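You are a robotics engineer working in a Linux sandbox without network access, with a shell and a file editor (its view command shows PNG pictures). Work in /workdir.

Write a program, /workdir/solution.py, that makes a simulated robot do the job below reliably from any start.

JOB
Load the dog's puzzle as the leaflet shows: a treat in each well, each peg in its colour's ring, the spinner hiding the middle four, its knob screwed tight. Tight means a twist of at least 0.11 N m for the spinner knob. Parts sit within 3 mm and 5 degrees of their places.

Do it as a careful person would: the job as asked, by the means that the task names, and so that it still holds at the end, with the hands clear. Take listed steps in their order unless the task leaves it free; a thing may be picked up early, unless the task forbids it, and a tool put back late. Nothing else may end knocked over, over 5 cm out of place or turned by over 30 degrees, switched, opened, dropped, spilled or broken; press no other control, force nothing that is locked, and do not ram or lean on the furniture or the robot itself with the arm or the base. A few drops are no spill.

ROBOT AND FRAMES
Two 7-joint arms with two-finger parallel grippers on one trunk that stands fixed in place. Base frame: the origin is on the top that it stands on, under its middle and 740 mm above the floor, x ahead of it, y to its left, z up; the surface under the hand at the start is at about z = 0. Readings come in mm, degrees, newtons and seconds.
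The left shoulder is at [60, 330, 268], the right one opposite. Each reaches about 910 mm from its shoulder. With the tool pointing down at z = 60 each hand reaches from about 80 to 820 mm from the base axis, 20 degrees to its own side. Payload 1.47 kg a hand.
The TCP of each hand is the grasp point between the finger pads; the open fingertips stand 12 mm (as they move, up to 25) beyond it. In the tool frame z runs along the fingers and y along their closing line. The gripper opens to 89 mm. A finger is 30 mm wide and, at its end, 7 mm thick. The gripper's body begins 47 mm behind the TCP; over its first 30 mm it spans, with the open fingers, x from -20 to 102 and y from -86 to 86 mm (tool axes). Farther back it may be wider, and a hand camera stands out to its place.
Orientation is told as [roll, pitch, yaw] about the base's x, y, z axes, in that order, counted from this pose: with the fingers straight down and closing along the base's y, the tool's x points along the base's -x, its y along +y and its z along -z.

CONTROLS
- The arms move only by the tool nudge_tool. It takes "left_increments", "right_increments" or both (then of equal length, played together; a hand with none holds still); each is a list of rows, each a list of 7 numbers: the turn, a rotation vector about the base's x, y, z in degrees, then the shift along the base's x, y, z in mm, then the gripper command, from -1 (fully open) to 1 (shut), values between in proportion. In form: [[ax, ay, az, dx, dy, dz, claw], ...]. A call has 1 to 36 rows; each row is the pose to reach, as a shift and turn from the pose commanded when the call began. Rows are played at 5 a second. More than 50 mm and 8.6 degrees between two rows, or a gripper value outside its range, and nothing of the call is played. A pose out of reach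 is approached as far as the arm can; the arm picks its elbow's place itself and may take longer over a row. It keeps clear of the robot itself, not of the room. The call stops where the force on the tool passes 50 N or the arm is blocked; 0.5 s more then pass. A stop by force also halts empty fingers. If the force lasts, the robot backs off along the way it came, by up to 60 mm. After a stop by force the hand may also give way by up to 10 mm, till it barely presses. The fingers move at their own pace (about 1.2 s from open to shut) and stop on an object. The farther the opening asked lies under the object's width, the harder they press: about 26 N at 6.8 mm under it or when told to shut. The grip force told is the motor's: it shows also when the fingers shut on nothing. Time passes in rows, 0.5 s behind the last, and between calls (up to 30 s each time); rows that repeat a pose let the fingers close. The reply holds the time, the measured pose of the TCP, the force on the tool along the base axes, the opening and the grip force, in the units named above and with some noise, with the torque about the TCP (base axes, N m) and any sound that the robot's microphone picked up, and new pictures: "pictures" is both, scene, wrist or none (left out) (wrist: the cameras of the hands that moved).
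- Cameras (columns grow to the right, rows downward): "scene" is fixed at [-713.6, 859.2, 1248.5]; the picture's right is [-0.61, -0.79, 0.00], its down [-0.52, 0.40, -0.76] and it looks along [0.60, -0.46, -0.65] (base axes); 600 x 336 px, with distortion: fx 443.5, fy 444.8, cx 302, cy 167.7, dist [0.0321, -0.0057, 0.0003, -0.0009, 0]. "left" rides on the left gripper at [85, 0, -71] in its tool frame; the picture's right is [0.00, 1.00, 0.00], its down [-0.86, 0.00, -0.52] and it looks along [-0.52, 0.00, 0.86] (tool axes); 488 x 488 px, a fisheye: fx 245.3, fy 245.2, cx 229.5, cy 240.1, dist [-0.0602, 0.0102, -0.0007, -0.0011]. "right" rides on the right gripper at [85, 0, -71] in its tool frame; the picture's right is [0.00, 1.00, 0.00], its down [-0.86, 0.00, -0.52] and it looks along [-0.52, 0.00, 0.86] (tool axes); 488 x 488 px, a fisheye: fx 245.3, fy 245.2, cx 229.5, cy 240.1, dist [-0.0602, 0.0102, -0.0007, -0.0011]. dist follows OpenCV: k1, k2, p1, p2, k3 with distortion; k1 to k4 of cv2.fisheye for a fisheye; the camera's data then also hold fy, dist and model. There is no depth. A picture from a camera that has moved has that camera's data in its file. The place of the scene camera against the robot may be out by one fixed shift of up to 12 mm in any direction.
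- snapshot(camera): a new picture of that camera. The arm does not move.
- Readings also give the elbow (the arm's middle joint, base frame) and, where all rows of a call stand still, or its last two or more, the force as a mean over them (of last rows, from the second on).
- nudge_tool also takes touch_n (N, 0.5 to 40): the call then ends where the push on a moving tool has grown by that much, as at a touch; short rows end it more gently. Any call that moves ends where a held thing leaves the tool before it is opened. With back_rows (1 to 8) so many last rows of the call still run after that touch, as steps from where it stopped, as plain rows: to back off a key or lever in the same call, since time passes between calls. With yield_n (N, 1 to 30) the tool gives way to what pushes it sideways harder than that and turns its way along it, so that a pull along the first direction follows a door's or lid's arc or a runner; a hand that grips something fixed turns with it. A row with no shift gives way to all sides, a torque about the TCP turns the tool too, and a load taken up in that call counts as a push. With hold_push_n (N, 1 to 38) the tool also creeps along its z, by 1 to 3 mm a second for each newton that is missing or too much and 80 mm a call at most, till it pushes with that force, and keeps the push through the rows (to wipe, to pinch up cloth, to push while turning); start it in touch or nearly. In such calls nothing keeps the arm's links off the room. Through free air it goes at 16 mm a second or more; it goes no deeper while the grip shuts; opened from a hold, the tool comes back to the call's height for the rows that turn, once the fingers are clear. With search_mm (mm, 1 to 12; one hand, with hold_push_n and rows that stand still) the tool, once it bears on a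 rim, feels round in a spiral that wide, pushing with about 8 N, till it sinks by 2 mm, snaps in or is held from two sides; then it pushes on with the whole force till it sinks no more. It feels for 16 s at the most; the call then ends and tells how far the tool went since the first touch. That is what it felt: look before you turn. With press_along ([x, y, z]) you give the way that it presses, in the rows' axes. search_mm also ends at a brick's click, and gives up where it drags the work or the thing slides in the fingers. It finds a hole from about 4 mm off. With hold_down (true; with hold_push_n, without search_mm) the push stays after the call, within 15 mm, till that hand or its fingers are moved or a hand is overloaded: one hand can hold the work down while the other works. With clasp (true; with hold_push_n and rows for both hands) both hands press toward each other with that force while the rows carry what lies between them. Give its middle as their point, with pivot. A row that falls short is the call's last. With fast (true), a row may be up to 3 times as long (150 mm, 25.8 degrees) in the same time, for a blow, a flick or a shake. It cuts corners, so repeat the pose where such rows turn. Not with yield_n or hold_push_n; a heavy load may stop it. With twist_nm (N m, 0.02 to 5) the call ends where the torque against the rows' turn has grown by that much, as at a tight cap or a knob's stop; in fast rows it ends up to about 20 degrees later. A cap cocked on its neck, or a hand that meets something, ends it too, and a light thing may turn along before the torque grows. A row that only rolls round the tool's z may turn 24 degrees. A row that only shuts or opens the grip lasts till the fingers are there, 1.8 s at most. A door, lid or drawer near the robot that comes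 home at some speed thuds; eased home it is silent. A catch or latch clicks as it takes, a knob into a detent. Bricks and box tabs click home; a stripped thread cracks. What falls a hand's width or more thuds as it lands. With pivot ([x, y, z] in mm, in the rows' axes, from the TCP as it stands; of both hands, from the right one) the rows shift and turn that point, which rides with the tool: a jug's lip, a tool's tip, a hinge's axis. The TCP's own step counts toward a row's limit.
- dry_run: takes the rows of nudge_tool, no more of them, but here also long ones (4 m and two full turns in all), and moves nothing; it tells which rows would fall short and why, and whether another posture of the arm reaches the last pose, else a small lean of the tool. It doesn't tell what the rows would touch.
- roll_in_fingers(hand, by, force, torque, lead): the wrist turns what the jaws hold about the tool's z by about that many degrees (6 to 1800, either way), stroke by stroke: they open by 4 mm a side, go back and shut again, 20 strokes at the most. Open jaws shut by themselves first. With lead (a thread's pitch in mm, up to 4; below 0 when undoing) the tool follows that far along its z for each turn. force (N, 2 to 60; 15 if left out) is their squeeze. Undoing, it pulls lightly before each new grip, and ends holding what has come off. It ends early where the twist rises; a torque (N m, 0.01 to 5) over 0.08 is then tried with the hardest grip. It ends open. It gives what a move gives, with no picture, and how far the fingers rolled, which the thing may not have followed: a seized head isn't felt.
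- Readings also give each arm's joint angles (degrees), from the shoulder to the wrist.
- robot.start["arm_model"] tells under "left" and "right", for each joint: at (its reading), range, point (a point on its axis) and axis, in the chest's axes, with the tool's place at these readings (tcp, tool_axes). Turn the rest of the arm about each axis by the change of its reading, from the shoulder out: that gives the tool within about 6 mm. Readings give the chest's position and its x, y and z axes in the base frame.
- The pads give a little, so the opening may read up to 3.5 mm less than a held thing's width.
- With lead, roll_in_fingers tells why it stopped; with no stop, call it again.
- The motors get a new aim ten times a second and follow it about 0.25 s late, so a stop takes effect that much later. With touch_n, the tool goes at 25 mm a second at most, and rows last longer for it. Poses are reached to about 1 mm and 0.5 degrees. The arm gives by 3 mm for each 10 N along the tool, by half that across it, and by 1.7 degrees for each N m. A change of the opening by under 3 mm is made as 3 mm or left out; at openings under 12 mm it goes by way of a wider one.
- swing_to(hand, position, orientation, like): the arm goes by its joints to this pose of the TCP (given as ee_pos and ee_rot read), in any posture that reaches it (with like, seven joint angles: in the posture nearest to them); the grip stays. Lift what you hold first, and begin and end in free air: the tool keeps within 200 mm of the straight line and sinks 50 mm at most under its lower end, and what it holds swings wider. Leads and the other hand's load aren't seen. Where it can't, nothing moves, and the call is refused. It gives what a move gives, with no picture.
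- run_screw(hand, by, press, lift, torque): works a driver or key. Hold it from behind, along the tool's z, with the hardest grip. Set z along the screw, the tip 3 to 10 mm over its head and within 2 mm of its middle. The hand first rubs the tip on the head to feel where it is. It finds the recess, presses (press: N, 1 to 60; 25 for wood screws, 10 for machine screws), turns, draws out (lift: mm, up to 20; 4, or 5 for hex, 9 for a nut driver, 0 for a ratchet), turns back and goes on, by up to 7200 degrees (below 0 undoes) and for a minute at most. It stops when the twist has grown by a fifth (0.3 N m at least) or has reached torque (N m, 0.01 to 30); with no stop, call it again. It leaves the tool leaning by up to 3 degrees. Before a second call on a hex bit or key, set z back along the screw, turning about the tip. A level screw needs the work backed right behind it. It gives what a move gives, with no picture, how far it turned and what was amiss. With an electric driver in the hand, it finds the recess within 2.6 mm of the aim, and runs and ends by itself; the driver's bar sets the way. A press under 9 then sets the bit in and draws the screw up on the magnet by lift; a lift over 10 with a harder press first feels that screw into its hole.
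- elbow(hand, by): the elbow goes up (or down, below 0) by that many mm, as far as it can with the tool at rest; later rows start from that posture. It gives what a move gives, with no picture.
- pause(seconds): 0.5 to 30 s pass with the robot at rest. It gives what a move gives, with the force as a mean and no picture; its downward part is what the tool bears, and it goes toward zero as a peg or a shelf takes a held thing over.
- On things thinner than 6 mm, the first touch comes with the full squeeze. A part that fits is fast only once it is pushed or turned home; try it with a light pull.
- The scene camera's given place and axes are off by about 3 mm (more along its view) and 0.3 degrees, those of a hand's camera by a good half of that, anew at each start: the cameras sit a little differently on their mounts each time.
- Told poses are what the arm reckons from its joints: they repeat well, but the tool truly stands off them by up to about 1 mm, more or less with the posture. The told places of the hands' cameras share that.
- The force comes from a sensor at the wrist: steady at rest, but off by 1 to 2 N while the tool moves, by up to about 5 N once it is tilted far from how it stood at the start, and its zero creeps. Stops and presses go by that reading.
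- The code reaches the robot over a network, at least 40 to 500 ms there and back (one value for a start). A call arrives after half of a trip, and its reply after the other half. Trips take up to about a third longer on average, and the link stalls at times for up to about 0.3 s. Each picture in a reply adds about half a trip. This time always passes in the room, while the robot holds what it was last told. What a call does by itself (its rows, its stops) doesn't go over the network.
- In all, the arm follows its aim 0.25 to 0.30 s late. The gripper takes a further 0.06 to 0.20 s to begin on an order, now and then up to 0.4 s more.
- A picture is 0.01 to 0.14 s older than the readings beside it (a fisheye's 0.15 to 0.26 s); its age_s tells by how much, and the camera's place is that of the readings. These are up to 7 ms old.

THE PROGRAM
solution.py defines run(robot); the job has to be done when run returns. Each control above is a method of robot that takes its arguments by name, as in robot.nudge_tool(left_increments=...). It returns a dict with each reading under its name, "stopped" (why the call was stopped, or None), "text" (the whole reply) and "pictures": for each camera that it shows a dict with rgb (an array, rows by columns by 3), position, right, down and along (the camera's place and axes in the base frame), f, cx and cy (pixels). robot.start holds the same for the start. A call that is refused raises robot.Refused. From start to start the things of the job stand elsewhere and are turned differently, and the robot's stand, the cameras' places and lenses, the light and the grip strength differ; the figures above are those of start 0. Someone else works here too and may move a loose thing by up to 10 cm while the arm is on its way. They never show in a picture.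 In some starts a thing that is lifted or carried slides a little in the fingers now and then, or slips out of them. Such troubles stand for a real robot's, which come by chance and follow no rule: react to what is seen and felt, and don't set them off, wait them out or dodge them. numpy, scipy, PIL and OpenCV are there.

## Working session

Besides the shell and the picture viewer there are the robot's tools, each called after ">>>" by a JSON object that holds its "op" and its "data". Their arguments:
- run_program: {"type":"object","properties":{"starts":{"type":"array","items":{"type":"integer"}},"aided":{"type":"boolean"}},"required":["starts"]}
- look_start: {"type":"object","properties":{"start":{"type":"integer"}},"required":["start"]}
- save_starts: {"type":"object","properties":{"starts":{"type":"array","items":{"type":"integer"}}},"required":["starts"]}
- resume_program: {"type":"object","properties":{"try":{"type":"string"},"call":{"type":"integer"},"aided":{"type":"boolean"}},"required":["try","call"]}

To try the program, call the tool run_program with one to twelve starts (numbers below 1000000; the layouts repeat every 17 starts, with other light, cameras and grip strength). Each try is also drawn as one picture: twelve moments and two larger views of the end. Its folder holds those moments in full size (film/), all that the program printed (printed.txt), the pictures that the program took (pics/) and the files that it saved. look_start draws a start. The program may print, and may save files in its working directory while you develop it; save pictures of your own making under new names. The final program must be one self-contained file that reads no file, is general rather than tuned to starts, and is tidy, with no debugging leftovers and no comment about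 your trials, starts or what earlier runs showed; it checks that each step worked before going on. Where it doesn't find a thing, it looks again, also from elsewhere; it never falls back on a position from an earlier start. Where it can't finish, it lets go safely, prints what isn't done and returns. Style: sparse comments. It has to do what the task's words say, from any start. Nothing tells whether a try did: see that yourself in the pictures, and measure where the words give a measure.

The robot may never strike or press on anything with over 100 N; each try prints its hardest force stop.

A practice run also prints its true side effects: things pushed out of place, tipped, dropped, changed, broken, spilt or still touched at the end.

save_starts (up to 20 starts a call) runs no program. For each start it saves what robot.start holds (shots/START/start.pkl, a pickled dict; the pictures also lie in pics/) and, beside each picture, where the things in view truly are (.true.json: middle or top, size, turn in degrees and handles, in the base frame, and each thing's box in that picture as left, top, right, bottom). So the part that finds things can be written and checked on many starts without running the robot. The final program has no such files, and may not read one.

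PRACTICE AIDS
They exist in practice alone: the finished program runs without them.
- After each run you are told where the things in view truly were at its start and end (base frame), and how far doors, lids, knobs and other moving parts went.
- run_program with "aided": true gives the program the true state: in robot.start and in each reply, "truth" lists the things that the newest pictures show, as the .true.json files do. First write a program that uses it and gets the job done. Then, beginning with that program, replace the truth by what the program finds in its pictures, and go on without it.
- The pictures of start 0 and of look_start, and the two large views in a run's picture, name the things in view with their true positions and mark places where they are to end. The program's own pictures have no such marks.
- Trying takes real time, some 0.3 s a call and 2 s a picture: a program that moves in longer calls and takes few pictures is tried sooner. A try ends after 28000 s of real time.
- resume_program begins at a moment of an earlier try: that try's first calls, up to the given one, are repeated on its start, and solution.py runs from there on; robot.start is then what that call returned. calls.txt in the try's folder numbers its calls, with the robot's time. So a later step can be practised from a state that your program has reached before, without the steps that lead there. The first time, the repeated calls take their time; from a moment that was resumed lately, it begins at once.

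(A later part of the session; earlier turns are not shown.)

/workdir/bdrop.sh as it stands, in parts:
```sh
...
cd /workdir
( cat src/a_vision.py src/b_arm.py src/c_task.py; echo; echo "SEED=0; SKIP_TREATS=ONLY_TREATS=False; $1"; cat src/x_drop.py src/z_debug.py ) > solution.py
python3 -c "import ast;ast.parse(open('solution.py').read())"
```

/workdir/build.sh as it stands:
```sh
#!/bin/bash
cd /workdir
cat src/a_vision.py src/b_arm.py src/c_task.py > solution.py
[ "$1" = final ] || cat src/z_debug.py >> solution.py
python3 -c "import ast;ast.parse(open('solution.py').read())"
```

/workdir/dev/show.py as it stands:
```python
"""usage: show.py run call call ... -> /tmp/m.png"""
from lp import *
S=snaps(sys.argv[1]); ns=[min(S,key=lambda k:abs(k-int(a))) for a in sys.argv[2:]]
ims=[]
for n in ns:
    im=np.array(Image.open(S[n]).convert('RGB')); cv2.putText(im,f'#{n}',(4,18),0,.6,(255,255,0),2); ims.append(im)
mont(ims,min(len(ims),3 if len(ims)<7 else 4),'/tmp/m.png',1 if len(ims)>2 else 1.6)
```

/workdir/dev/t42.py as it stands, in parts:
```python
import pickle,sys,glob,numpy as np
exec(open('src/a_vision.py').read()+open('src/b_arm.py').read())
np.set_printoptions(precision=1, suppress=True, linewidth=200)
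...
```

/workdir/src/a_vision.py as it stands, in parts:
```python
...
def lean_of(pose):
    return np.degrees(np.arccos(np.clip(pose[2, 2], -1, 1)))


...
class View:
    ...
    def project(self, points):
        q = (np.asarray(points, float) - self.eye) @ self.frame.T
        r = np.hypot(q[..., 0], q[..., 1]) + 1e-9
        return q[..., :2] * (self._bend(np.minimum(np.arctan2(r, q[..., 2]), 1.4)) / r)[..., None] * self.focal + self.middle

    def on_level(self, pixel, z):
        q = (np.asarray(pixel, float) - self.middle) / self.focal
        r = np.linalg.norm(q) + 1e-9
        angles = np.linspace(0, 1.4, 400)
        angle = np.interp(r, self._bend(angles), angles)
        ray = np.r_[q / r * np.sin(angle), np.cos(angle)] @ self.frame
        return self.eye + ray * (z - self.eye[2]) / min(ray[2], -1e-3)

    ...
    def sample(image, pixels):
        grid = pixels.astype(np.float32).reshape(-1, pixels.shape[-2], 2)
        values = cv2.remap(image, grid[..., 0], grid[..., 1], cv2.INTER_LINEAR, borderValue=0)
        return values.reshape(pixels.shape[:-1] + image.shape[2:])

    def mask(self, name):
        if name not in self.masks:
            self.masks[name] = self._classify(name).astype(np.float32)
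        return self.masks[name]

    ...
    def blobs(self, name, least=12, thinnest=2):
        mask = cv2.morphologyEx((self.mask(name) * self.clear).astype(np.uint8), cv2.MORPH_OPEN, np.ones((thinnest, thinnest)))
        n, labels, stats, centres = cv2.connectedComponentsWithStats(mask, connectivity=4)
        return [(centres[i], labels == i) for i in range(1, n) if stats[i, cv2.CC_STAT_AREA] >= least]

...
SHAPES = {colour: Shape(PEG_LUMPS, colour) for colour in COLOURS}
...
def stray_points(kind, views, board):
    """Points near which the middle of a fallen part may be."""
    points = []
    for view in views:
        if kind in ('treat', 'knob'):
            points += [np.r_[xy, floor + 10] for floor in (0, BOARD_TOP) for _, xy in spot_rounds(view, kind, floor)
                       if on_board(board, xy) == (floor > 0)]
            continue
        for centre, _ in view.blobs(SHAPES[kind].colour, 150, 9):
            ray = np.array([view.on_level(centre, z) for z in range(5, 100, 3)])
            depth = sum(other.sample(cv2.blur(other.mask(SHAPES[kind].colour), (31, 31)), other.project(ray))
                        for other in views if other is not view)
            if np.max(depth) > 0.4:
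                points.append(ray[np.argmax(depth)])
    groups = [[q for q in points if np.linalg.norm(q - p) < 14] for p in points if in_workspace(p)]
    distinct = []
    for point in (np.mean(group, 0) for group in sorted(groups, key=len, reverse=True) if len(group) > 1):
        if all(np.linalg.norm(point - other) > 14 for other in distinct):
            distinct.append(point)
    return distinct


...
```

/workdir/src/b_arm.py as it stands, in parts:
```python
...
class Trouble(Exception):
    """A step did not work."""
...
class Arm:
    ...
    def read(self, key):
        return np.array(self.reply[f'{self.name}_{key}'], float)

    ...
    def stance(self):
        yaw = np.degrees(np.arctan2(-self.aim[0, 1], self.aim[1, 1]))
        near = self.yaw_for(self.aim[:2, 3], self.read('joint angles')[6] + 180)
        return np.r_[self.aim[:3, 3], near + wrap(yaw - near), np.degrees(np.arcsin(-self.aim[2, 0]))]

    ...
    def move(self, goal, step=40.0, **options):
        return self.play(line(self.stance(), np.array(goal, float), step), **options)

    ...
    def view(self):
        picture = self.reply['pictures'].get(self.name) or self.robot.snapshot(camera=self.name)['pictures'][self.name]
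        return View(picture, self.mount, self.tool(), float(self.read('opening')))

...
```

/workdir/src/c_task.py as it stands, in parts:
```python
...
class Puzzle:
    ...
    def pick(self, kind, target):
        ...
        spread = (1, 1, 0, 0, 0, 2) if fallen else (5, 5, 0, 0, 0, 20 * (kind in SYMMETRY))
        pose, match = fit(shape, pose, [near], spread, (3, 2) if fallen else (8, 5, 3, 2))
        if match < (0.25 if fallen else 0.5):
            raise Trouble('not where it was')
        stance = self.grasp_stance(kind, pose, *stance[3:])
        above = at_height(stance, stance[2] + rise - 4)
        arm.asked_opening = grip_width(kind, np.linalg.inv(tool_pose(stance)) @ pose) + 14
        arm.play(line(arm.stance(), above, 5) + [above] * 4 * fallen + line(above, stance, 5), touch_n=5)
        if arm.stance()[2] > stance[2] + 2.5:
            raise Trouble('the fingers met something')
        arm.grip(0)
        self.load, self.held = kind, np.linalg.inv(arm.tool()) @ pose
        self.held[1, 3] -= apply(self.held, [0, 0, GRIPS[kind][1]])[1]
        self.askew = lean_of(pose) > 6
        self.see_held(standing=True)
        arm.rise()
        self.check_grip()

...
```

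View /tmp/m.png

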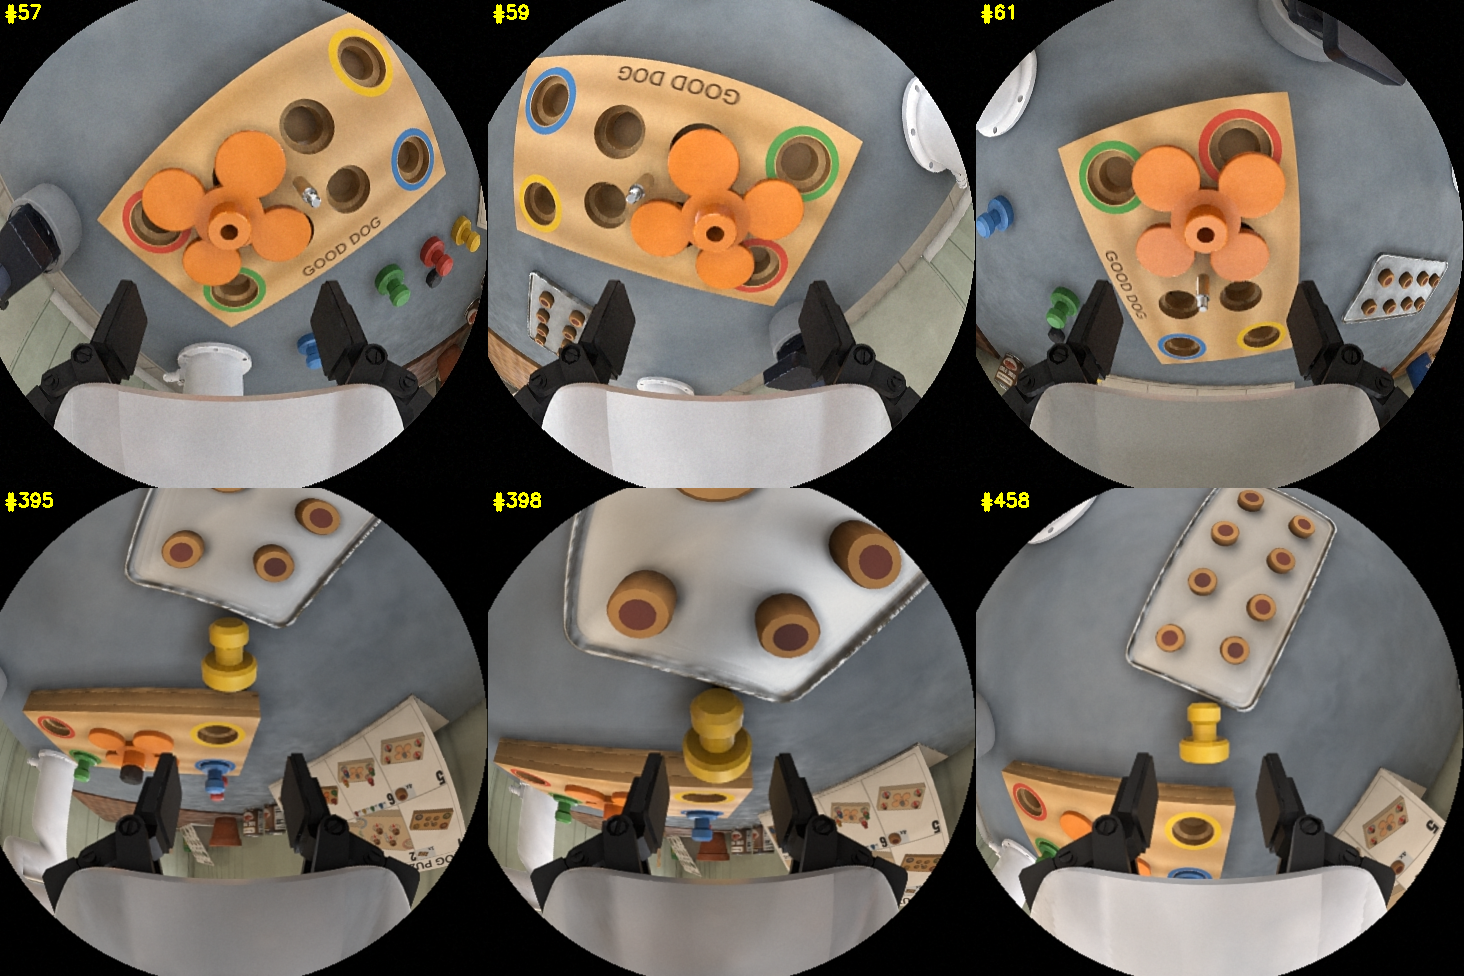

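```bash
cd /workdir; cat > dev/seg.sh <<'E'
#!/bin/bash
# seg.sh RUN from to [width] : log lines between two call numbers, without the board fits
awk -v a=$2 -v b=$3 '/^#[0-9]+ /{n=substr($1,2)+0} n>=a && n<=b' runs/$1/log.txt | grep -v "refine board\|raise_elbow" | sed 's/<pick<fetch<bring//; s/<put_on//; s/<put_peg//; s/<_work//; s/stopped in row/STOP/' | cut -c1-${4:-170}
E
chmod +x dev/seg.sh; dev/seg.sh 020_start3 396 399; dev/seg.sh 020_start3 412 414; dev/seg.sh 020_start3 427 429; dev/seg.sh 020_start3 459 472 | grep -v see_held; echo; dev/seg.sh 020_start5 238 252 | grep -v "see_held"
```

```text
#396 t781.8 r move  p[328.1, 141.9, 89.9] r[0.0, -29.9, -69.7] F[-0.8, 1.0, -0.1] T0.03 w54.4/0.0 J3=26.1 
#397 t783.4 r move {'touch_n': 6} p[328.0, 141.4, 71.4] r[0.0, -29.8, -69.6] F[-0.4, 1.1, -0.3] T0.01 w54.4/0.0 J3=25.7 
   fit pick yellow [344.72  95.28  25.61] yaw -83.1 lean 103.4 d[-0.24 -0.71  0.  ] m0.89
#399 t787.2 r pick<fetch<bring {'touch_n': 5} p[327.6, 141.4, 36.6] r[0.3, -29.6, -69.3] F[-0.7, 1.5, 0.3] T0.02 w44.4/0.3 J3=24.8 STOP 13 (right hand): the force on the 
Retrying: the fingers met something
#412 t811.8 r move {'touch_n': 6} p[326.8, 142.9, 71.4] r[0.1, 39.9, 110.7] F[-0.4, 1.2, -0.4] T0.01 w54.4/0.2 J3=1.2 
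   fit pick yellow [344.71  95.74  25.49] yaw -76.2 lean 103.5 d[0.09 0.22 0.  ] m0.92
#414 t815.5 r pick<fetch<bring {'touch_n': 5} p[326.9, 143.8, 37.8] r[0.1, 39.9, 110.7] F[-1.0, 0.9, 1.0] T0.0 w44.4/0.1 J3=0.9 STOP 13 (right hand): the force on the too
Retrying: the fingers met something
#427 t840.3 r move {'touch_n': 6} p[327.4, 141.4, 72.1] r[-0.3, -30.0, -69.4] F[-0.3, 1.2, -0.3] T0.0 w54.0/0.1 J3=23.7 
   fit pick yellow [344.64  95.75  25.58] yaw -91.8 lean 103.1 d[0.22 0.28 0.  ] m0.88
#429 t844.1 r pick<fetch<bring {'touch_n': 5} p[327.4, 141.9, 36.1] r[-0.1, -29.9, -69.4] F[-0.5, 1.3, 0.6] T0.01 w44.8/0.1 J3=22.7 STOP 13 (right hand): the force on the
Retrying: the fingers met something
#459 t901.7 r move  p[331.7, 131.4, 90.8] r[0.0, 10.1, -69.7] F[-0.4, 0.8, -0.2] T0.0 w54.0/0.1 J3=51.1 
#460 t903.4 r move {'touch_n': 6} p[331.7, 130.8, 70.0] r[0.0, 10.1, -69.7] F[-0.1, 0.5, -0.1] T0.01 w54.0/0.1 J3=48.5 
   fit pick yellow [344.9   95.15  25.41] yaw -76.5 lean 103.4 d[ 0.23 -0.23  0.  ] m0.90
#462 t906.7 r pick<fetch<bring {'touch_n': 5} p[331.9, 130.2, 32.9] r[0.0, 10.1, -69.7] F[-0.3, -0.2, 0.7] T-0.02 w44.8/0.1 J3=43.7 
#463 t908.7 r grip  p[333.0, 130.8, 33.9] r[0.3, 10.0, -69.4] F[0.8, 0.8, 2.5] T0.0 w30.4/21.0 J3=43.6 
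#465 t910.7 r move<rise  p[331.5, 129.5, 143.7] r[-0.5, 10.0, -69.6] F[-0.4, 0.2, -1.0] T0.0 w30.4/21.3 J3=57.9 
#468 t917.5 r travel<approach<set_down<fetch<bring  p[339.6, 121.3, 145.0] r[0.4, 55.0, -3.4] F[-1.4, 0.5, -1.0] T0.05 w30.4/20.9 J3=37.4 
#470 t922.8 r move<set_down<fetch<bring {'touch_n': 3} p[339.7, 121.2, 50.6] r[0.3, 54.9, -3.5] F[-1.0, 0.5, -1.0] T0.06 w30.4/20.6 J3=35.0 STOP 21 (right hand): the forc
#471 t924.1 r grip<let_go<set_down<fetch<bring  p[340.2, 121.1, 51.2] r[0.3, 54.9, -3.5] F[-1.3, 0.4, -0.9] T0.04 w43.6/0.2 J3=35.0 
#472 t925.5 r move<rise<let_go<set_down<fetch  p[339.6, 121.4, 145.1] r[-0.5, 54.9, -4.2] F[-1.4, 0.2, -1.2] T0.02 w43.6/0.0 J3=38.2 

#238 t572.1 r move  p[149.4, -35.1, 90.3] r[-0.1, 9.8, -31.9] F[-0.2, -0.9, 0.4] T-0.02 w54.0/0.0 J3=32.9 
#239 t573.6 r move {'touch_n': 6} p[149.2, -35.2, 70.2] r[-0.1, 9.8, -31.9] F[-0.3, -0.4, 0.6] T-0.02 w54.0/0.1 J3=33.9 
   fit pick blue [180.32 -52.82  26.06] yaw 11.2 lean 103.3 d[-0.75  2.02 -0.  ] m0.85
#241 t577.3 r pick<fetch<bring {'touch_n': 5} p[149.0, -32.8, 33.1] r[0.1, 10.1, -32.2] F[-0.2, -0.4, 0.7] T-0.02 w44.8/0.1 J3=35.3 
#242 t579.3 r grip  p[148.6, -33.1, 32.6] r[0.1, 10.0, -32.1] F[-0.1, -0.4, 0.8] T-0.02 w29.1/28.2 J3=35.4 
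#244 t581.5 r move<rise  p[148.4, -33.5, 144.9] r[0.1, 10.1, -32.1] F[-0.4, -0.6, 0.1] T-0.04 w29.1/27.9 J3=30.8 
#246 t586.2 r travel<approach<set_down<fetch<bring  p[138.6, -83.1, 145.1] r[-0.2, 55.1, 7.8] F[-0.6, -0.6, 0.2] T-0.08 w29.1/28.4 J3=4.5 
#248 t591.6 r move<set_down<fetch<bring {'touch_n': 3} p[138.3, -83.7, 50.0] r[-0.2, 55.0, 7.8] F[-0.5, -0.6, 0.1] T-0.09 w29.1/27.9 J3=5.9 STOP 21 (right hand): the forc
#249 t593.0 r grip<let_go<set_down<fetch<bring  p[138.3, -83.7, 50.1] r[-0.2, 55.0, 7.8] F[-0.5, -0.6, 0.6] T-0.07 w43.2/0.1 J3=5.9 
#250 t594.5 r move<rise<let_go<set_down<fetch  p[138.4, -83.4, 146.0] r[0.6, 54.8, 8.8] F[-0.4, -0.4, 0.5] T-0.06 w42.8/0.1 J3=6.3 
#251 t600.4 r travel<park<use<look_round<examine  p[320.5, -450.2, 260.2] r[0.2, 0.0, -44.6] F[-0.2, -0.5, 0.4] T-0.01 w42.8/0.0 J3=-18.5 
```

```bash
cd /workdir; python3 - <<'E'
p='src/c_task.py'; t=open(p).read()
old='''        if arm.stance()[2] > stance[2] + 2.5:
            raise Trouble('the fingers met something')
'''
new='''        short = arm.stance()[2] - stance[2]
        if short > (7.5 if lean_of(pose) > 45 else 2.5):
            raise Trouble('the fingers met something')
        if short > 2.5:
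            arm.move(arm.stance() + [0, 0, 1.5, 0, 0])
'''
assert old in t
t=t.replace(old,new); open(p,'w').write(t)
p='src/a_vision.py'; t=open(p).read()
old=t[t.index("        for centre, _ in view.blobs(SHAPES[kind].colour, 150, 9):"):t.index("            if np.max(depth) > 0.4")]
new='''        for centre, blob in view.blobs(SHAPES[kind].colour, 150, 9):
            ray, window = np.array([view.on_level(centre, z) for z in range(5, 100, 3)]), (int(blob.sum() ** 0.5),) * 2
            depth = sum(other.sample(cv2.GaussianBlur(other.mask(SHAPES[kind].colour), (0, 0), 0.35 * window[0]), other.project(ray))
                        for other in views if other is not view)
'''
new=new.replace("ray, window = np.array([view.on_level(centre, z) for z in range(5, 100, 3)]), (int(blob.sum() ** 0.5),) * 2","ray, blur = np.array([view.on_level(centre, z) for z in range(5, 100, 3)]), 0.35 * np.sqrt(blob.sum())").replace("0.35 * window[0]","blur")
t=t.replace(old,new); open(p,'w').write(t)
E
cat dev/t33.py; cat dev/lp.py
```

```text
from t32 import *
fs0=V.fit_stray; L=[]
def fs(k,p,v,o):
    r=fs0(k,p,v,o); L.append(r); return r
V.fit_stray=fs
NM={'treat':'dog treat','knob':'spinner knob','spinner':'clover spinner'}
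for run in sys.argv[1:]:
    done=set()
    for n,kind,vs,b,tr in examines(run):
        key=tuple((vs[-1].tool[:2,3]/25).round())
        if key in done: continue
        done.add(key); L.clear(); t0=time.time()
        cols=[(*x['centre'][:2],x['size'][0]*(.6 if 'clover' in x['name'] else .5),x['foot_top_z'][1]) for x in tr if x['tilt']%180<3 and x['name'] in ('dog treat','puzzle peg','clover spinner','spinner knob') and x['name']!=NM.get(kind,'puzzle peg') or x['name']=='dog treat' and x['tilt']%180<3 and x['centre'][2]<17]
        s=V.find_stray(kind,vs,b,[(V.POST,b)],cols)
        h=V.SHAPES[kind].height/2
        odd=[(x['centre'],x['tilt']) for x in tr if x['name']==NM.get(kind,'puzzle peg') and (x['tilt']%180>3 or x['foot_top_z'][0]>20 or kind in('knob','spinner')) and V.apart(x['centre'],vs[-1].tool[:2,3])<130]
        print(run[4:],n,kind,None if s is None else (V.apply(s,[0,0,h]).round().tolist(),round(V.lean_of(s))),odd,'|',[round(m,2) for p,m in L if V.can_rest(kind,p,b)],len(L),f'{time.time()-t0:.0f}s')
from util import *
sys.path.insert(0,'/workdir/src'); import a_vision as V
from PIL import Image
CAM=np.array([[0,1,0],[-0.8555,0,-0.5178],[-0.5178,0,0.8555]])
def view_of(path, mount=np.zeros(6), opening=40., V=V):
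    J=json.load(open(path.replace('.png','.json')))
    J['rgb']=np.array(Image.open(path).convert('RGB'))
    A=np.array([J['right'],J['down'],J['along']]); u,_,vt=np.linalg.svd(A.T@CAM); R=u@vt
    tool=V.pose_of(np.array(J['position'])-R@[85,0,-71],R)
    return V.View(J,np.array(mount,float),tool,opening)
def snaps(run):
    """call number -> picture path"""
    calls=[l.split() for l in open(f'/workdir/runs/{run}/calls.txt')]
    ns=[int(c[0]) for c in calls if c[-1]=='snapshot']
    ps=[p for p in sorted(glob.glob(f'/workdir/runs/{run}/pics/*.png'),key=lambda p:int(os.path.basename(p).split('_')[0])) if not os.path.basename(p).startswith('000')]
    assert len(ns)==len(ps),(len(ns),len(ps))
    return dict(zip(ns,ps))
```

```bash
cd /workdir/dev; python3 t33.py 020_start3 020_start5 2>&1 | cut -c1-190
```

```text
start3 35 spinner ([443.0, 135.0, 19.0], 0) [([445.0, 135.0, 19.0], 4)] | [0.83] 1 4s
start3 60 spinner ([206.0, -79.0, 49.0], 0) [([206.0, -80.0, 50.0], 0)] | [0.82] 1 4s
start3 103 spinner ([207.0, -78.0, 50.0], 0) [] | [0.92] 1 3s
start3 152 knob ([315.0, 108.0, 9.0], 0) [([315.0, 107.0, 10.0], 0)] | [0.86] 1 3s
start3 180 knob ([396.0, -36.0, 45.0], 0) [([396.0, -37.0, 46.0], 0)] | [0.87] 1 3s
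start3 243 blue ([354.0, 155.0, 21.0], 95) [([353.0, 154.0, 21.0], 95)] | [0.88] 1 1s
start3 266 blue ([399.0, 137.0, 25.0], 0) [] | [0.79] 1 1s
start3 294 blue ([392.0, -43.0, 62.0], 0) [([393.0, -43.0, 62.0], 0)] | [0.88] 1 1s
start3 390 yellow ([336.0, 119.0, 20.0], 103) [([335.0, 118.0, 20.0], 103)] | [0.98, 0.26] 2 2s
start3 406 yellow ([336.0, 119.0, 20.0], 103) [([335.0, 118.0, 20.0], 103)] | [0.96] 1 1s
start3 477 yellow ([327.0, 114.0, 19.0], 104) [([326.0, 113.0, 20.0], 104)] | [0.98] 1 1s
start3 501 yellow ([292.0, 104.0, 26.0], 0) [] | [0.86] 1 1s
start3 550 red ([431.0, -221.0, 19.0], 104) [([430.0, -222.0, 19.0], 104)] | [0.97] 1 1s
start3 575 red ([439.0, -236.0, 26.0], 0) [] | [0.96] 1 1s
start5 34 spinner ([189.0, -70.0, 32.0], 15) [([189.0, -70.0, 33.0], 15)] | [0.94] 1 3s
start5 56 spinner ([160.0, -120.0, 14.0], 0) [([160.0, -120.0, 14.0], 0)] | [0.84] 1 4s
start5 82 spinner ([409.0, 64.0, 50.0], 0) [([409.0, 64.0, 50.0], 0)] | [0.87] 1 4s
start5 158 knob ([460.0, 81.0, 45.0], 0) [([460.0, 81.0, 46.0], 0)] | [0.92] 1 3s
start5 231 blue ([160.0, -42.0, 20.0], 103) [([160.0, -41.0, 20.0], 103)] | [0.91] 1 1s
start5 257 blue ([125.0, -93.0, 20.0], 105) [([126.0, -92.0, 19.0], 104)] | [0.86] 1 1s
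start5 317 blue ([462.0, 56.0, 61.0], 0) [([462.0, 54.0, 62.0], 0)] | [0.86] 1 1s
start5 364 green ([201.0, 88.0, 61.0], 0) [([201.0, 86.0, 62.0], 0)] | [0.89] 1 1s
start5 411 yellow ([279.0, -59.0, 20.0], 104) [([279.0, -61.0, 20.0], 103), ([215.0, 38.0, 52.0], 0)] | [0.97] 1 1s
start5 438 yellow ([286.0, -81.0, 27.0], 0) [] | [0.77] 1 1s
start5 493 red ([296.0, -93.0, 19.0], 104) [([296.0, -95.0, 20.0], 104)] | [1.0] 1 1s
start5 515 red ([323.0, -104.0, 25.0], 0) [] | [0.89] 1 1s
```

```bash
cd /workdir; ./build.sh; cp -r src src_v4
```

```text
(no output)
```

>>> {"op": "run_program", "data": {"starts": [11,16,17,19,28,29,30,31]}}

```text
start 11: the program ran to its end; ended at 724 s after 354 calls; force stops 0; side effects: none; picture: runs/021_start11/film.png
truly, at the start (base frame, mm): dog puzzle board middle [345.0, -256.0, 39.0], turned -91.0 degrees; dog treat middle [134.0, 121.0, 12.0], turned -62.0 degrees; dog treat middle [157.0, 71.0, 12.0], turned -62.0 degrees; dog treat middle [188.0, 22.0, 12.0], turned -62.0 degrees; dog treat middle [213.0, -32.0, 12.0], turned -62.0 degrees; dog treat middle [186.0, 147.0, 12.0], turned -62.0 degrees; dog treat middle [209.0, 97.0, 12.0], turned -62.0 degrees; dog treat middle [238.0, 50.0, 12.0], turned -62.0 degrees; dog treat middle [263.0, -2.0, 12.0], turned -62.0 degrees; puzzle peg middle [426.0, -542.0, 26.0], turned -6.0 degrees; puzzle peg middle [310.0, -481.0, 26.0], turned -131.0 degrees; puzzle peg middle [164.0, -261.0, 26.0], turned -141.0 degrees; puzzle peg middle [514.0, -233.0, 26.0], turned 37.0 degrees; clover spinner middle [540.0, 54.0, 14.0], turned -179.0 degrees; spinner knob middle [539.0, -369.0, 10.0], turned 145.0 degrees; leaflet middle [684.0, -265.0, 133.0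], turned -90.0 degrees
truly, at the end (base frame, mm): dog puzzle board middle [344.0, -256.0, 39.0], turned -91.0 degrees; dog treat middle [290.0, -367.0, 16.0], turned 143.0 degrees; dog treat middle [394.0, -368.0, 16.0], turned 26.0 degrees; dog treat middle [378.0, -223.0, 16.0], turned 165.0 degrees; dog treat middle [313.0, -223.0, 16.0], turned 137.0 degrees; dog treat middle [294.0, -142.0, 16.0], turned -101.0 degrees; dog treat middle [397.0, -145.0, 16.0], turned -46.0 degrees; dog treat middle [310.0, -288.0, 16.0], turned -15.0 degrees; dog treat middle [374.0, -292.0, 16.0], turned -37.0 degrees; puzzle peg middle [399.0, -144.0, 52.0], turned 153.0 degrees; puzzle peg middle [393.0, -371.0, 52.0], turned 100.0 degrees; puzzle peg middle [295.0, -143.0, 52.0], turned 128.0 degrees; puzzle peg middle [290.0, -368.0, 52.0], turned 15.0 degrees; clover spinner middle [344.0, -256.0, 50.0], turned 179.0 degrees; spinner knob middle [344.0, -256.0, 75.0], turned -135.0 degrees; fruit hopper middle [260.0, 675.0, 23.0], turned -90.0 degrees
#311 it does not go in
#354 The puzzle is loaded.

start 16: the program ran to its end; ended at 632 s after 352 calls; force stops 0; side effects: none; picture: runs/021_start16/film.png
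truly, at the start (base frame, mm): dog puzzle board middle [280.0, 40.0, 39.0], turned 82.0 degrees; dog treat middle [257.0, 456.0, 12.0], turned -113.0 degrees; dog treat middle [232.0, 407.0, 12.0], turned -113.0 degrees; dog treat middle [213.0, 352.0, 12.0], turned -113.0 degrees; dog treat middle [186.0, 299.0, 12.0], turned -113.0 degrees; dog treat middle [310.0, 431.0, 12.0], turned -113.0 degrees; dog treat middle [285.0, 382.0, 12.0], turned -113.0 degrees; dog treat middle [266.0, 330.0, 12.0], turned -113.0 degrees; dog treat middle [241.0, 278.0, 12.0], turned -113.0 degrees; puzzle peg middle [419.0, -420.0, 26.0], turned -78.0 degrees; puzzle peg middle [491.0, -23.0, 26.0], turned -146.0 degrees; puzzle peg middle [461.0, -130.0, 26.0], turned 121.0 degrees; puzzle peg middle [344.0, -392.0, 26.0], turned 40.0 degrees; clover spinner middle [502.0, 360.0, 14.0], turned 120.0 degrees; spinner knob middle [361.0, -287.0, 10.0], turned 151.0 degrees; leaflet middle [656.0, 16.0, 133.0], turned -95.0 degrees
truly, at the end (base frame, mm): dog puzzle board middle [280.0, 40.0, 39.0], turned 82.0 degrees; dog treat middle [348.0, 145.0, 16.0], turned 156.0 degrees; dog treat middle [246.0, 159.0, 16.0], turned -142.0 degrees; puzzle peg middle [212.0, -65.0, 52.0], turned 152.0 degrees; puzzle peg middle [244.0, 160.0, 52.0], turned 38.0 degrees; puzzle peg middle [315.0, -79.0, 52.0], turned 69.0 degrees; puzzle peg middle [346.0, 144.0, 52.0], turned 117.0 degrees; clover spinner middle [280.0, 40.0, 50.0], turned 82.0 degrees; spinner knob middle [280.0, 40.0, 75.0], turned -138.0 degrees; treat tin middle [249.0, 366.0, 5.0], turned -113.0 degrees; can of pet food middle [705.0, -505.0, 55.0], turned -115.0 degrees
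#298 it is not in the fingers
#320 it is not in the fingers
#352 The puzzle is loaded.

start 17: the program ran to its end; ended at 777 s after 407 calls; force stops 0; side effects: none; picture: runs/021_start17/film.png
truly, at the start (base frame, mm): dog puzzle board middle [252.0, 41.0, 39.0], turned -49.0 degrees; dog treat middle [284.0, 495.0, 12.0], turned -109.0 degrees; dog treat middle [262.0, 444.0, 12.0], turned -109.0 degrees; dog treat middle [247.0, 389.0, 12.0], turned -109.0 degrees; dog treat middle [224.0, 334.0, 12.0], turned -109.0 degrees; dog treat middle [338.0, 474.0, 12.0], turned -109.0 degrees; dog treat middle [317.0, 424.0, 12.0], turned -109.0 degrees; dog treat middle [301.0, 371.0, 12.0], turned -109.0 degrees; dog treat middle [280.0, 316.0, 12.0], turned -109.0 degrees; puzzle peg middle [464.0, -251.0, 26.0], turned 29.0 degrees; puzzle peg middle [452.0, -402.0, 26.0], turned 115.0 degrees; puzzle peg middle [484.0, -85.0, 26.0], turned -34.0 degrees; puzzle peg middle [278.0, -251.0, 26.0], turned 19.0 degrees; clover spinner middle [599.0, 268.0, 14.0], turned -105.0 degrees; spinner knob middle [113.0, -229.0, 10.0], turned 98.0 degrees; leaflet middle [651.0, -55.0, 133.0], turned -84.0 degrees
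truly, at the end (base frame, mm): dog puzzle board middle [252.0, 41.0, 39.0], turned -49.0 degrees; dog treat middle [365.0, -11.0, 16.0], turned 173.0 degrees; dog treat middle [138.0, 92.0, 16.0], turned -135.0 degrees; dog treat middle [287.0, -78.0, 16.0], turned -19.0 degrees; dog treat middle [217.0, 160.0, 16.0], turned -159.0 degrees; puzzle peg middle [217.0, 159.0, 52.0], turned 91.0 degrees; puzzle peg middle [365.0, -11.0, 52.0], turned 131.0 degrees; puzzle peg middle [138.0, 91.0, 52.0], turned -145.0 degrees; puzzle peg middle [286.0, -78.0, 52.0], turned -32.0 degrees; clover spinner middle [252.0, 40.0, 50.0], turned -139.0 degrees; spinner knob middle [252.0, 41.0, 75.0], turned -173.0 degrees; treat tin middle [281.0, 406.0, 5.0], turned -109.0 degrees; can of pet food middle [705.0, -505.0, 55.0], turned -115.0 degrees
#55 the treat is not seen flat in its well
#85 the treat is not seen flat in its well
#111 the treat is not seen flat in its well
#278 the treat is not seen flat in its well
#306 the treat is not seen flat in its well
#407 The puzzle is loaded.

start 19: the program ran to its end; ended at 684 s after 336 calls; force stops 0; side effects: none; picture: runs/021_start19/film.png
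truly, at the start (base frame, mm): dog puzzle board middle [234.0, -97.0, 39.0], turned 15.0 degrees; dog treat middle [202.0, 306.0, 12.0], turned -82.0 degrees; dog treat middle [205.0, 251.0, 12.0], turned -82.0 degrees; dog treat middle [217.0, 194.0, 12.0], turned -82.0 degrees; dog treat middle [221.0, 135.0, 12.0], turned -82.0 degrees; dog treat middle [259.0, 312.0, 12.0], turned -82.0 degrees; dog treat middle [263.0, 257.0, 12.0], turned -82.0 degrees; dog treat middle [273.0, 203.0, 12.0], turned -82.0 degrees; dog treat middle [279.0, 145.0, 12.0], turned -82.0 degrees; puzzle peg middle [533.0, -415.0, 26.0], turned 173.0 degrees; puzzle peg middle [267.0, -352.0, 26.0], turned -4.0 degrees; puzzle peg middle [450.0, -321.0, 26.0], turned 91.0 degrees; puzzle peg middle [487.0, -192.0, 26.0], turned -50.0 degrees; clover spinner middle [464.0, 210.0, 14.0], turned -131.0 degrees; spinner knob middle [199.0, -305.0, 10.0], turned 91.0 degrees; leaflet middle [686.0, -109.0, 133.0], turned -89.0 degrees
truly, at the end (base frame, mm): dog puzzle board middle [234.0, -98.0, 39.0], turned 15.0 degrees; dog treat middle [137.0, -177.0, 16.0], turned -28.0 degrees; dog treat middle [331.0, -18.0, 16.0], turned 170.0 degrees; puzzle peg middle [111.0, -75.0, 52.0], turned 62.0 degrees; puzzle peg middle [331.0, -19.0, 52.0], turned 172.0 degrees; puzzle peg middle [139.0, -175.0, 52.0], turned 138.0 degrees; puzzle peg middle [358.0, -120.0, 52.0], turned -77.0 degrees; clover spinner middle [235.0, -97.0, 50.0], turned -165.0 degrees; spinner knob middle [234.0, -98.0, 75.0], turned 171.0 degrees; treat tin middle [240.0, 225.0, 5.0], turned -82.0 degrees; dog lead middle [695.0, 376.0, 11.0], turned -75.0 degrees
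#56 not where it was
#336 The puzzle is loaded.

start 28: the program ran to its end; ended at 579 s after 327 calls; force stops 0; side effects: none; picture: runs/021_start28/film.png
truly, at the start (base frame, mm): dog puzzle board middle [345.0, -256.0, 39.0], turned -91.0 degrees; dog treat middle [134.0, 121.0, 12.0], turned -62.0 degrees; dog treat middle [157.0, 71.0, 12.0], turned -62.0 degrees; dog treat middle [188.0, 22.0, 12.0], turned -62.0 degrees; dog treat middle [213.0, -32.0, 12.0], turned -62.0 degrees; dog treat middle [186.0, 147.0, 12.0], turned -62.0 degrees; dog treat middle [209.0, 97.0, 12.0], turned -62.0 degrees; dog treat middle [238.0, 50.0, 12.0], turned -62.0 degrees; dog treat middle [263.0, -2.0, 12.0], turned -62.0 degrees; puzzle peg middle [426.0, -542.0, 26.0], turned -6.0 degrees; puzzle peg middle [310.0, -481.0, 26.0], turned -131.0 degrees; puzzle peg middle [164.0, -261.0, 26.0], turned -141.0 degrees; puzzle peg middle [514.0, -233.0, 26.0], turned 37.0 degrees; clover spinner middle [540.0, 54.0, 14.0], turned -179.0 degrees; spinner knob middle [539.0, -369.0, 10.0], turned 145.0 degrees; treat tin middle [199.0, 59.0, 5.0], turned -62.0 degrees
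truly, at the end (base frame, mm): dog puzzle board middle [345.0, -256.0, 39.0], turned -91.0 degrees; dog treat middle [399.0, -143.0, 16.0], turned -89.0 degrees; dog treat middle [291.0, -368.0, 16.0], turned 17.0 degrees; dog treat middle [379.0, -289.0, 16.0], turned -65.0 degrees; dog treat middle [313.0, -287.0, 16.0], turned 157.0 degrees; dog treat middle [395.0, -369.0, 16.0], turned -107.0 degrees; dog treat middle [294.0, -141.0, 16.0], turned -136.0 degrees; dog treat middle [313.0, -223.0, 16.0], turned 76.0 degrees; puzzle peg middle [399.0, -144.0, 52.0], turned -147.0 degrees; puzzle peg middle [396.0, -369.0, 52.0], turned 35.0 degrees; puzzle peg middle [295.0, -142.0, 52.0], turned 129.0 degrees; puzzle peg middle [291.0, -367.0, 52.0], turned -44.0 degrees; clover spinner middle [345.0, -256.0, 50.0], turned 179.0 degrees; spinner knob middle [345.0, -256.0, 75.0], turned -138.0 degrees; lid middle [705.0, 545.0, 126.0], turned -98.0 degrees; leaflet middle [684.0, -265.0, 133.0], turned -90.0 degrees
#327 The puzzle is loaded.

start 29: the program ran to its end; ended at 703 s after 351 calls; force stops 0; side effects: none; picture: runs/021_start29/film.png
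truly, at the start (base frame, mm): dog puzzle board middle [290.0, 35.0, 39.0], turned -90.0 degrees; dog treat middle [169.0, 480.0, 12.0], turned -76.0 degrees; dog treat middle [179.0, 426.0, 12.0], turned -76.0 degrees; dog treat middle [197.0, 371.0, 12.0], turned -76.0 degrees; dog treat middle [207.0, 312.0, 12.0], turned -76.0 degrees; dog treat middle [226.0, 493.0, 12.0], turned -76.0 degrees; dog treat middle [236.0, 439.0, 12.0], turned -76.0 degrees; dog treat middle [252.0, 386.0, 12.0], turned -76.0 degrees; dog treat middle [264.0, 329.0, 12.0], turned -76.0 degrees; puzzle peg middle [305.0, -198.0, 26.0], turned 96.0 degrees; puzzle peg middle [328.0, -321.0, 26.0], turned 162.0 degrees; puzzle peg middle [87.0, -109.0, 26.0], turned -99.0 degrees; puzzle peg middle [457.0, -45.0, 26.0], turned 173.0 degrees; clover spinner middle [429.0, 332.0, 14.0], turned -117.0 degrees; spinner knob middle [116.0, -8.0, 10.0], turned -120.0 degrees; leaflet middle [634.0, 35.0, 133.0], turned -90.0 degrees
truly, at the end (base frame, mm): dog puzzle board middle [290.0, 35.0, 39.0], turned -90.0 degrees; dog treat middle [343.0, 147.0, 16.0], turned 165.0 degrees; puzzle peg middle [342.0, 149.0, 52.0], turned -176.0 degrees; puzzle peg middle [342.0, -78.0, 52.0], turned 142.0 degrees; puzzle peg middle [238.0, 147.0, 52.0], turned 141.0 degrees; puzzle peg middle [238.0, -79.0, 52.0], turned -20.0 degrees; clover spinner middle [290.0, 34.0, 50.0], turned 180.0 degrees; spinner knob middle [290.0, 35.0, 75.0], turned -35.0 degrees; treat tin middle [216.0, 404.0, 5.0], turned -76.0 degrees; can of pet food middle [655.0, -505.0, 55.0], turned -115.0 degrees; dog lead middle [645.0, 526.0, 11.0], turned -75.0 degrees; can of pet food middle [685.0, -395.0, 55.0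], turned -80.0 degrees
#127 it is not in the fingers
#351 The puzzle is loaded.

start 30: the program ran to its end; ended at 1984 s after 766 calls; force stops 0; side effects: none; picture: runs/021_start30/film.png
truly, at the start (base frame, mm): dog puzzle board middle [275.0, -14.0, 39.0], turned -93.0 degrees; dog treat middle [214.0, 414.0, 12.0], turned -81.0 degrees; dog treat middle [218.0, 359.0, 12.0], turned -81.0 degrees; dog treat middle [231.0, 302.0, 12.0], turned -81.0 degrees; dog treat middle [236.0, 243.0, 12.0], turned -81.0 degrees; dog treat middle [271.0, 421.0, 12.0], turned -81.0 degrees; dog treat middle [276.0, 366.0, 12.0], turned -81.0 degrees; dog treat middle [288.0, 312.0, 12.0], turned -81.0 degrees; dog treat middle [294.0, 254.0, 12.0], turned -81.0 degrees; puzzle peg middle [300.0, -352.0, 26.0], turned 140.0 degrees; puzzle peg middle [142.0, -223.0, 26.0], turned 21.0 degrees; puzzle peg middle [487.0, -87.0, 26.0], turned -72.0 degrees; puzzle peg middle [486.0, 10.0, 26.0], turned 176.0 degrees; clover spinner middle [493.0, 381.0, 14.0], turned 73.0 degrees; spinner knob middle [422.0, -243.0, 10.0], turned 24.0 degrees; treat tin middle [254.0, 333.0, 5.0], turned -81.0 degrees
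truly, at the end (base frame, mm): dog puzzle board middle [274.0, -14.0, 39.0], turned -93.0 degrees; dog treat middle [333.0, 94.0, 16.0], turned 168.0 degrees; puzzle peg middle [333.0, 97.0, 52.0], turned -157.0 degrees; puzzle peg middle [320.0, -130.0, 52.0], turned 83.0 degrees; puzzle peg middle [228.0, 102.0, 52.0], turned 139.0 degrees; puzzle peg middle [216.0, -124.0, 52.0], turned -39.0 degrees; clover spinner middle [274.0, -14.0, 50.0], turned -3.0 degrees; spinner knob middle [274.0, -14.0, 75.0], turned 83.0 degrees; can of pet food middle [705.0, -505.0, 55.0], turned -115.0 degrees
#123 not where it was
#213 not where it was
#409 not found
#465 not where it was
#766 The puzzle is loaded.

start 31: the program ran to its end; ended at 690 s after 362 calls; force stops 0; side effects: none; picture: runs/021_start31/film.png
truly, at the start (base frame, mm): dog puzzle board middle [313.0, 28.0, 39.0], turned -17.0 degrees; dog treat middle [249.0, 465.0, 12.0], turned -101.0 degrees; dog treat middle [235.0, 412.0, 12.0], turned -101.0 degrees; dog treat middle [228.0, 354.0, 12.0], turned -101.0 degrees; dog treat middle [213.0, 297.0, 12.0], turned -101.0 degrees; dog treat middle [306.0, 452.0, 12.0], turned -101.0 degrees; dog treat middle [292.0, 399.0, 12.0], turned -101.0 degrees; dog treat middle [284.0, 344.0, 12.0], turned -101.0 degrees; dog treat middle [271.0, 288.0, 12.0], turned -101.0 degrees; puzzle peg middle [457.0, -228.0, 26.0], turned -85.0 degrees; puzzle peg middle [180.0, -193.0, 26.0], turned -146.0 degrees; puzzle peg middle [305.0, -248.0, 26.0], turned -153.0 degrees; puzzle peg middle [88.0, -235.0, 26.0], turned 124.0 degrees; clover spinner middle [461.0, 405.0, 14.0], turned 114.0 degrees; spinner knob middle [282.0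, -394.0, 10.0], turned 95.0 degrees; leaflet middle [632.0, -52.0, 133.0], turned -85.0 degrees
truly, at the end (base frame, mm): dog puzzle board middle [312.0, 28.0, 39.0], turned -18.0 degrees; dog treat middle [189.0, 13.0, 16.0], turned -113.0 degrees; dog treat middle [406.0, -56.0, 16.0], turned -15.0 degrees; dog treat middle [434.0, 44.0, 16.0], turned 118.0 degrees; puzzle peg middle [221.0, 112.0, 52.0], turned 101.0 degrees; puzzle peg middle [436.0, 44.0, 52.0], turned 13.0 degrees; puzzle peg middle [189.0, 12.0, 52.0], turned 128.0 degrees; puzzle peg middle [404.0, -54.0, 52.0], turned 158.0 degrees; clover spinner middle [313.0, 29.0, 50.0], turned 72.0 degrees; spinner knob middle [312.0, 28.0, 75.0], turned 153.0 degrees; treat tin middle [259.0, 376.0, 5.0], turned -101.0 degrees; can of pet food middle [705.0, -505.0, 55.0], turned -115.0 degrees
#122 it is not in the fingers
#228 the treat is not seen flat in its well
#362 The puzzle is loaded.
```

```bash
cd /workdir; dev/seg.sh 021_start30 116 132 150; dev/seg.sh 021_start30 206 222 150; grep -n "fit pick\|Retrying" runs/021_start30/log.txt | cut -c1-120 | sed -n 9,24p; python3 dev/show.py 021_start30 4 121 123 126 211 213
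```

```text
#117 t230.1 l lower<put_treat {'touch_n': 2} p[309.0, 15.5, 62.4] r[0.1, -4.4, 58.6] F[0.0, -0.7, 0.5] T-0.01 w23.7/28.0 J3=27.9 
#118 t232.2 l grip<let_go<put_treat  p[308.9, 15.5, 62.4] r[0.1, -4.4, 58.6] F[-0.2, -0.5, 0.2] T-0.01 w36.8/0.1 J3=27.9 
#119 t234.0 l move<rise<let_go<put_treat  p[308.2, 15.7, 144.8] r[0.1, -4.4, 58.6] F[0.2, -0.1, 0.0] T-0.01 w36.8/0.1 J3=28.6 
   fit lies_flat board [309.21  15.79   7.  ] yaw 0.0 lean 0.0 d[ 0.07 -1.45 -0.  ] m1.00
#122 t239.9 l travel<approach<hover_over<pick<fetch  p[492.6, 381.9, 145.2] r[-0.1, -0.1, 95.5] F[-0.2, -0.3, 0.1] T-0.01 w54.7/0.1 J3=-4.7 
Retrying: not where it was
#124 t242.7 l grip<let_go<recover  p[492.5, 381.9, 145.1] r[-0.1, -0.2, 95.5] F[0.0, -0.8, 0.0] T-0.01 w67.6/0.1 J3=-4.7 
#125 t245.0 l travel<look_round<examine<recover  p[490.1, 382.0, 145.0] r[-0.1, -0.2, 66.8] F[0.3, -0.7, 0.1] T-0.01 w88.8/0.1 J3=-4.8 
#127 t251.0 l travel<look_round<examine<recover  p[490.2, 381.9, 144.5] r[0.0, 0.2, -173.3] F[-0.2, -0.3, -0.1] T-0.02 w88.8/0.1 J3=-4.1 
#129 t257.4 l travel<look_round<examine<recover  p[490.3, 381.3, 145.1] r[0.2, 0.2, -52.9] F[-0.4, -0.6, 0.3] T-0.01 w88.8/0.1 J3=-3.3 
   fit examine spinner [492.85 380.26   0.  ] yaw 72.9 lean 0.0 d[0.16 0.13 0.  ] m0.54
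   stray spinner from [481.5  380.44   5.  ] mid [492.88 380.28  14.34] lean 0 low 0.4 m0.55
#131 t270.0 l travel<survey<find<pick<fetch  p[365.1, 341.4, 234.8] r[-0.3, 0.1, 83.9] F[0.2, -0.2, 0.1] T-0.01 w88.8/0.2 J3=-20.4 
#132 t273.2 l travel<survey<find<pick<fetch  p[329.8, 329.9, 259.9] r[0.0, 0.0, 20.1] F[0.0, -0.4, 0.2] T-0.02 w88.8/0.0 J3=-27.0 
#207 t468.4 l travel<look_round<examine<find<pick  p[319.8, 499.9, 144.8] r[0.0, -0.2, -147.1] F[-0.3, -0.4, 0.5] T-0.01 w88.8/0.0 J3=-27.5 
#209 t474.6 l travel<look_round<examine<find<pick  p[319.8, 500.2, 144.7] r[0.0, 0.1, -26.9] F[-0.3, -0.3, 0.3] T-0.01 w88.8/0.1 J3=-5.6 
   stray spinner from [480.51 388.81  11.  ] mid [493.25 380.57  13.38] lean 1 low -1.2 m0.64
#212 t482.9 l travel<approach<hover_over<pick<fetch  p[494.1, 380.6, 145.0] r[0.0, -0.1, -39.3] F[-0.4, -0.3, 0.3] T-0.01 w54.7/0.0 J3=8.2 
Retrying: not where it was
#214 t486.0 l grip<let_go<recover  p[494.0, 380.5, 144.8] r[0.0, -0.2, -39.8] F[-0.3, -0.1, 0.9] T-0.01 w67.6/0.0 J3=8.2 
#215 t488.0 l travel<look_round<examine<recover  p[490.0, 381.0, 145.0] r[0.0, -0.2, -38.3] F[-0.6, -0.2, 0.5] T0.0 w88.8/0.0 J3=8.1 
#217 t493.9 l travel<look_round<examine<recover  p[490.2, 380.9, 145.3] r[0.2, 0.1, -158.2] F[-0.4, -0.4, 0.6] T-0.01 w88.8/0.1 J3=6.4 
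#219 t500.1 l travel<look_round<examine<recover  p[490.1, 380.2, 145.1] r[0.1, 0.2, 81.8] F[-0.6, -0.5, 0.2] T-0.01 w88.8/0.0 J3=5.0 
   fit examine spinner [492.79 380.43   0.  ] yaw 72.9 lean 0.0 d[0.   0.08 0.  ] m0.60
   stray spinner from [493.57 384.01   5.  ] mid [492.9  380.45  13.96] lean 0 low -0.2 m0.61
#221 t507.8 l travel<survey<find<pick<fetch  p[329.7, 329.8, 259.5] r[0.2, -0.1, 20.1] F[-0.5, -0.5, 0.5] T-0.01 w88.8/0.1 J3=0.2 
153:Retrying: not where it was
246:Retrying: not where it was
449:Retrying: not found
505:Retrying: not where it was
597:   fit pick spinner [493.2  379.7   -0.94] yaw 162.9 lean 0.0 d[-0.26 -0.7   0.  ] m0.68
629:   fit pick knob [ 421.36 -241.25   -0.  ] yaw 24.2 lean 0.0 d[-0.22  0.3  -0.  ] m0.87
675:   fit pick treat [235.92 242.38   4.59] yaw 0.0 lean 0.0 d[ 0.04 -0.22  0.59] m0.99
676:   fit pick treat [235.36 242.78   4.  ] yaw 0.0 lean 0.0 d[-0.56  0.4  -0.  ] m0.98
701:   fit pick treat [213.57 413.23   4.37] yaw 0.0 lean 0.0 d[0.16 0.01 0.37] m0.97
702:   fit pick treat [213.25 412.83   4.  ] yaw 0.0 lean 0.0 d[-0.32 -0.4  -0.  ] m0.95
729:   fit pick treat [229.91 301.8    3.68] yaw 0.0 lean 0.0 d[-0.16 -0.01 -0.32] m0.96
730:   fit pick treat [230.27 301.84   4.  ] yaw 0.0 lean 0.0 d[ 0.36  0.04 -0.  ] m0.96
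756:   fit pick treat [217.71 358.34   4.11] yaw -0.0 lean 0.0 d[0.03 0.09 0.11] m0.97
757:   fit pick treat [217.56 358.3    4.  ] yaw -0.0 lean 0.0 d[-0.15 -0.04  0.  ] m0.99
782:   fit pick blue [485.59   9.39   0.  ] yaw -0.0 lean 0.0 d[-0.21 -0.12  0.  ] m0.95
807:   fit pick green [487.14 -87.09   0.  ] yaw -0.0 lean 0.0 d[0.14 0.31 0.  ] m0.89
```

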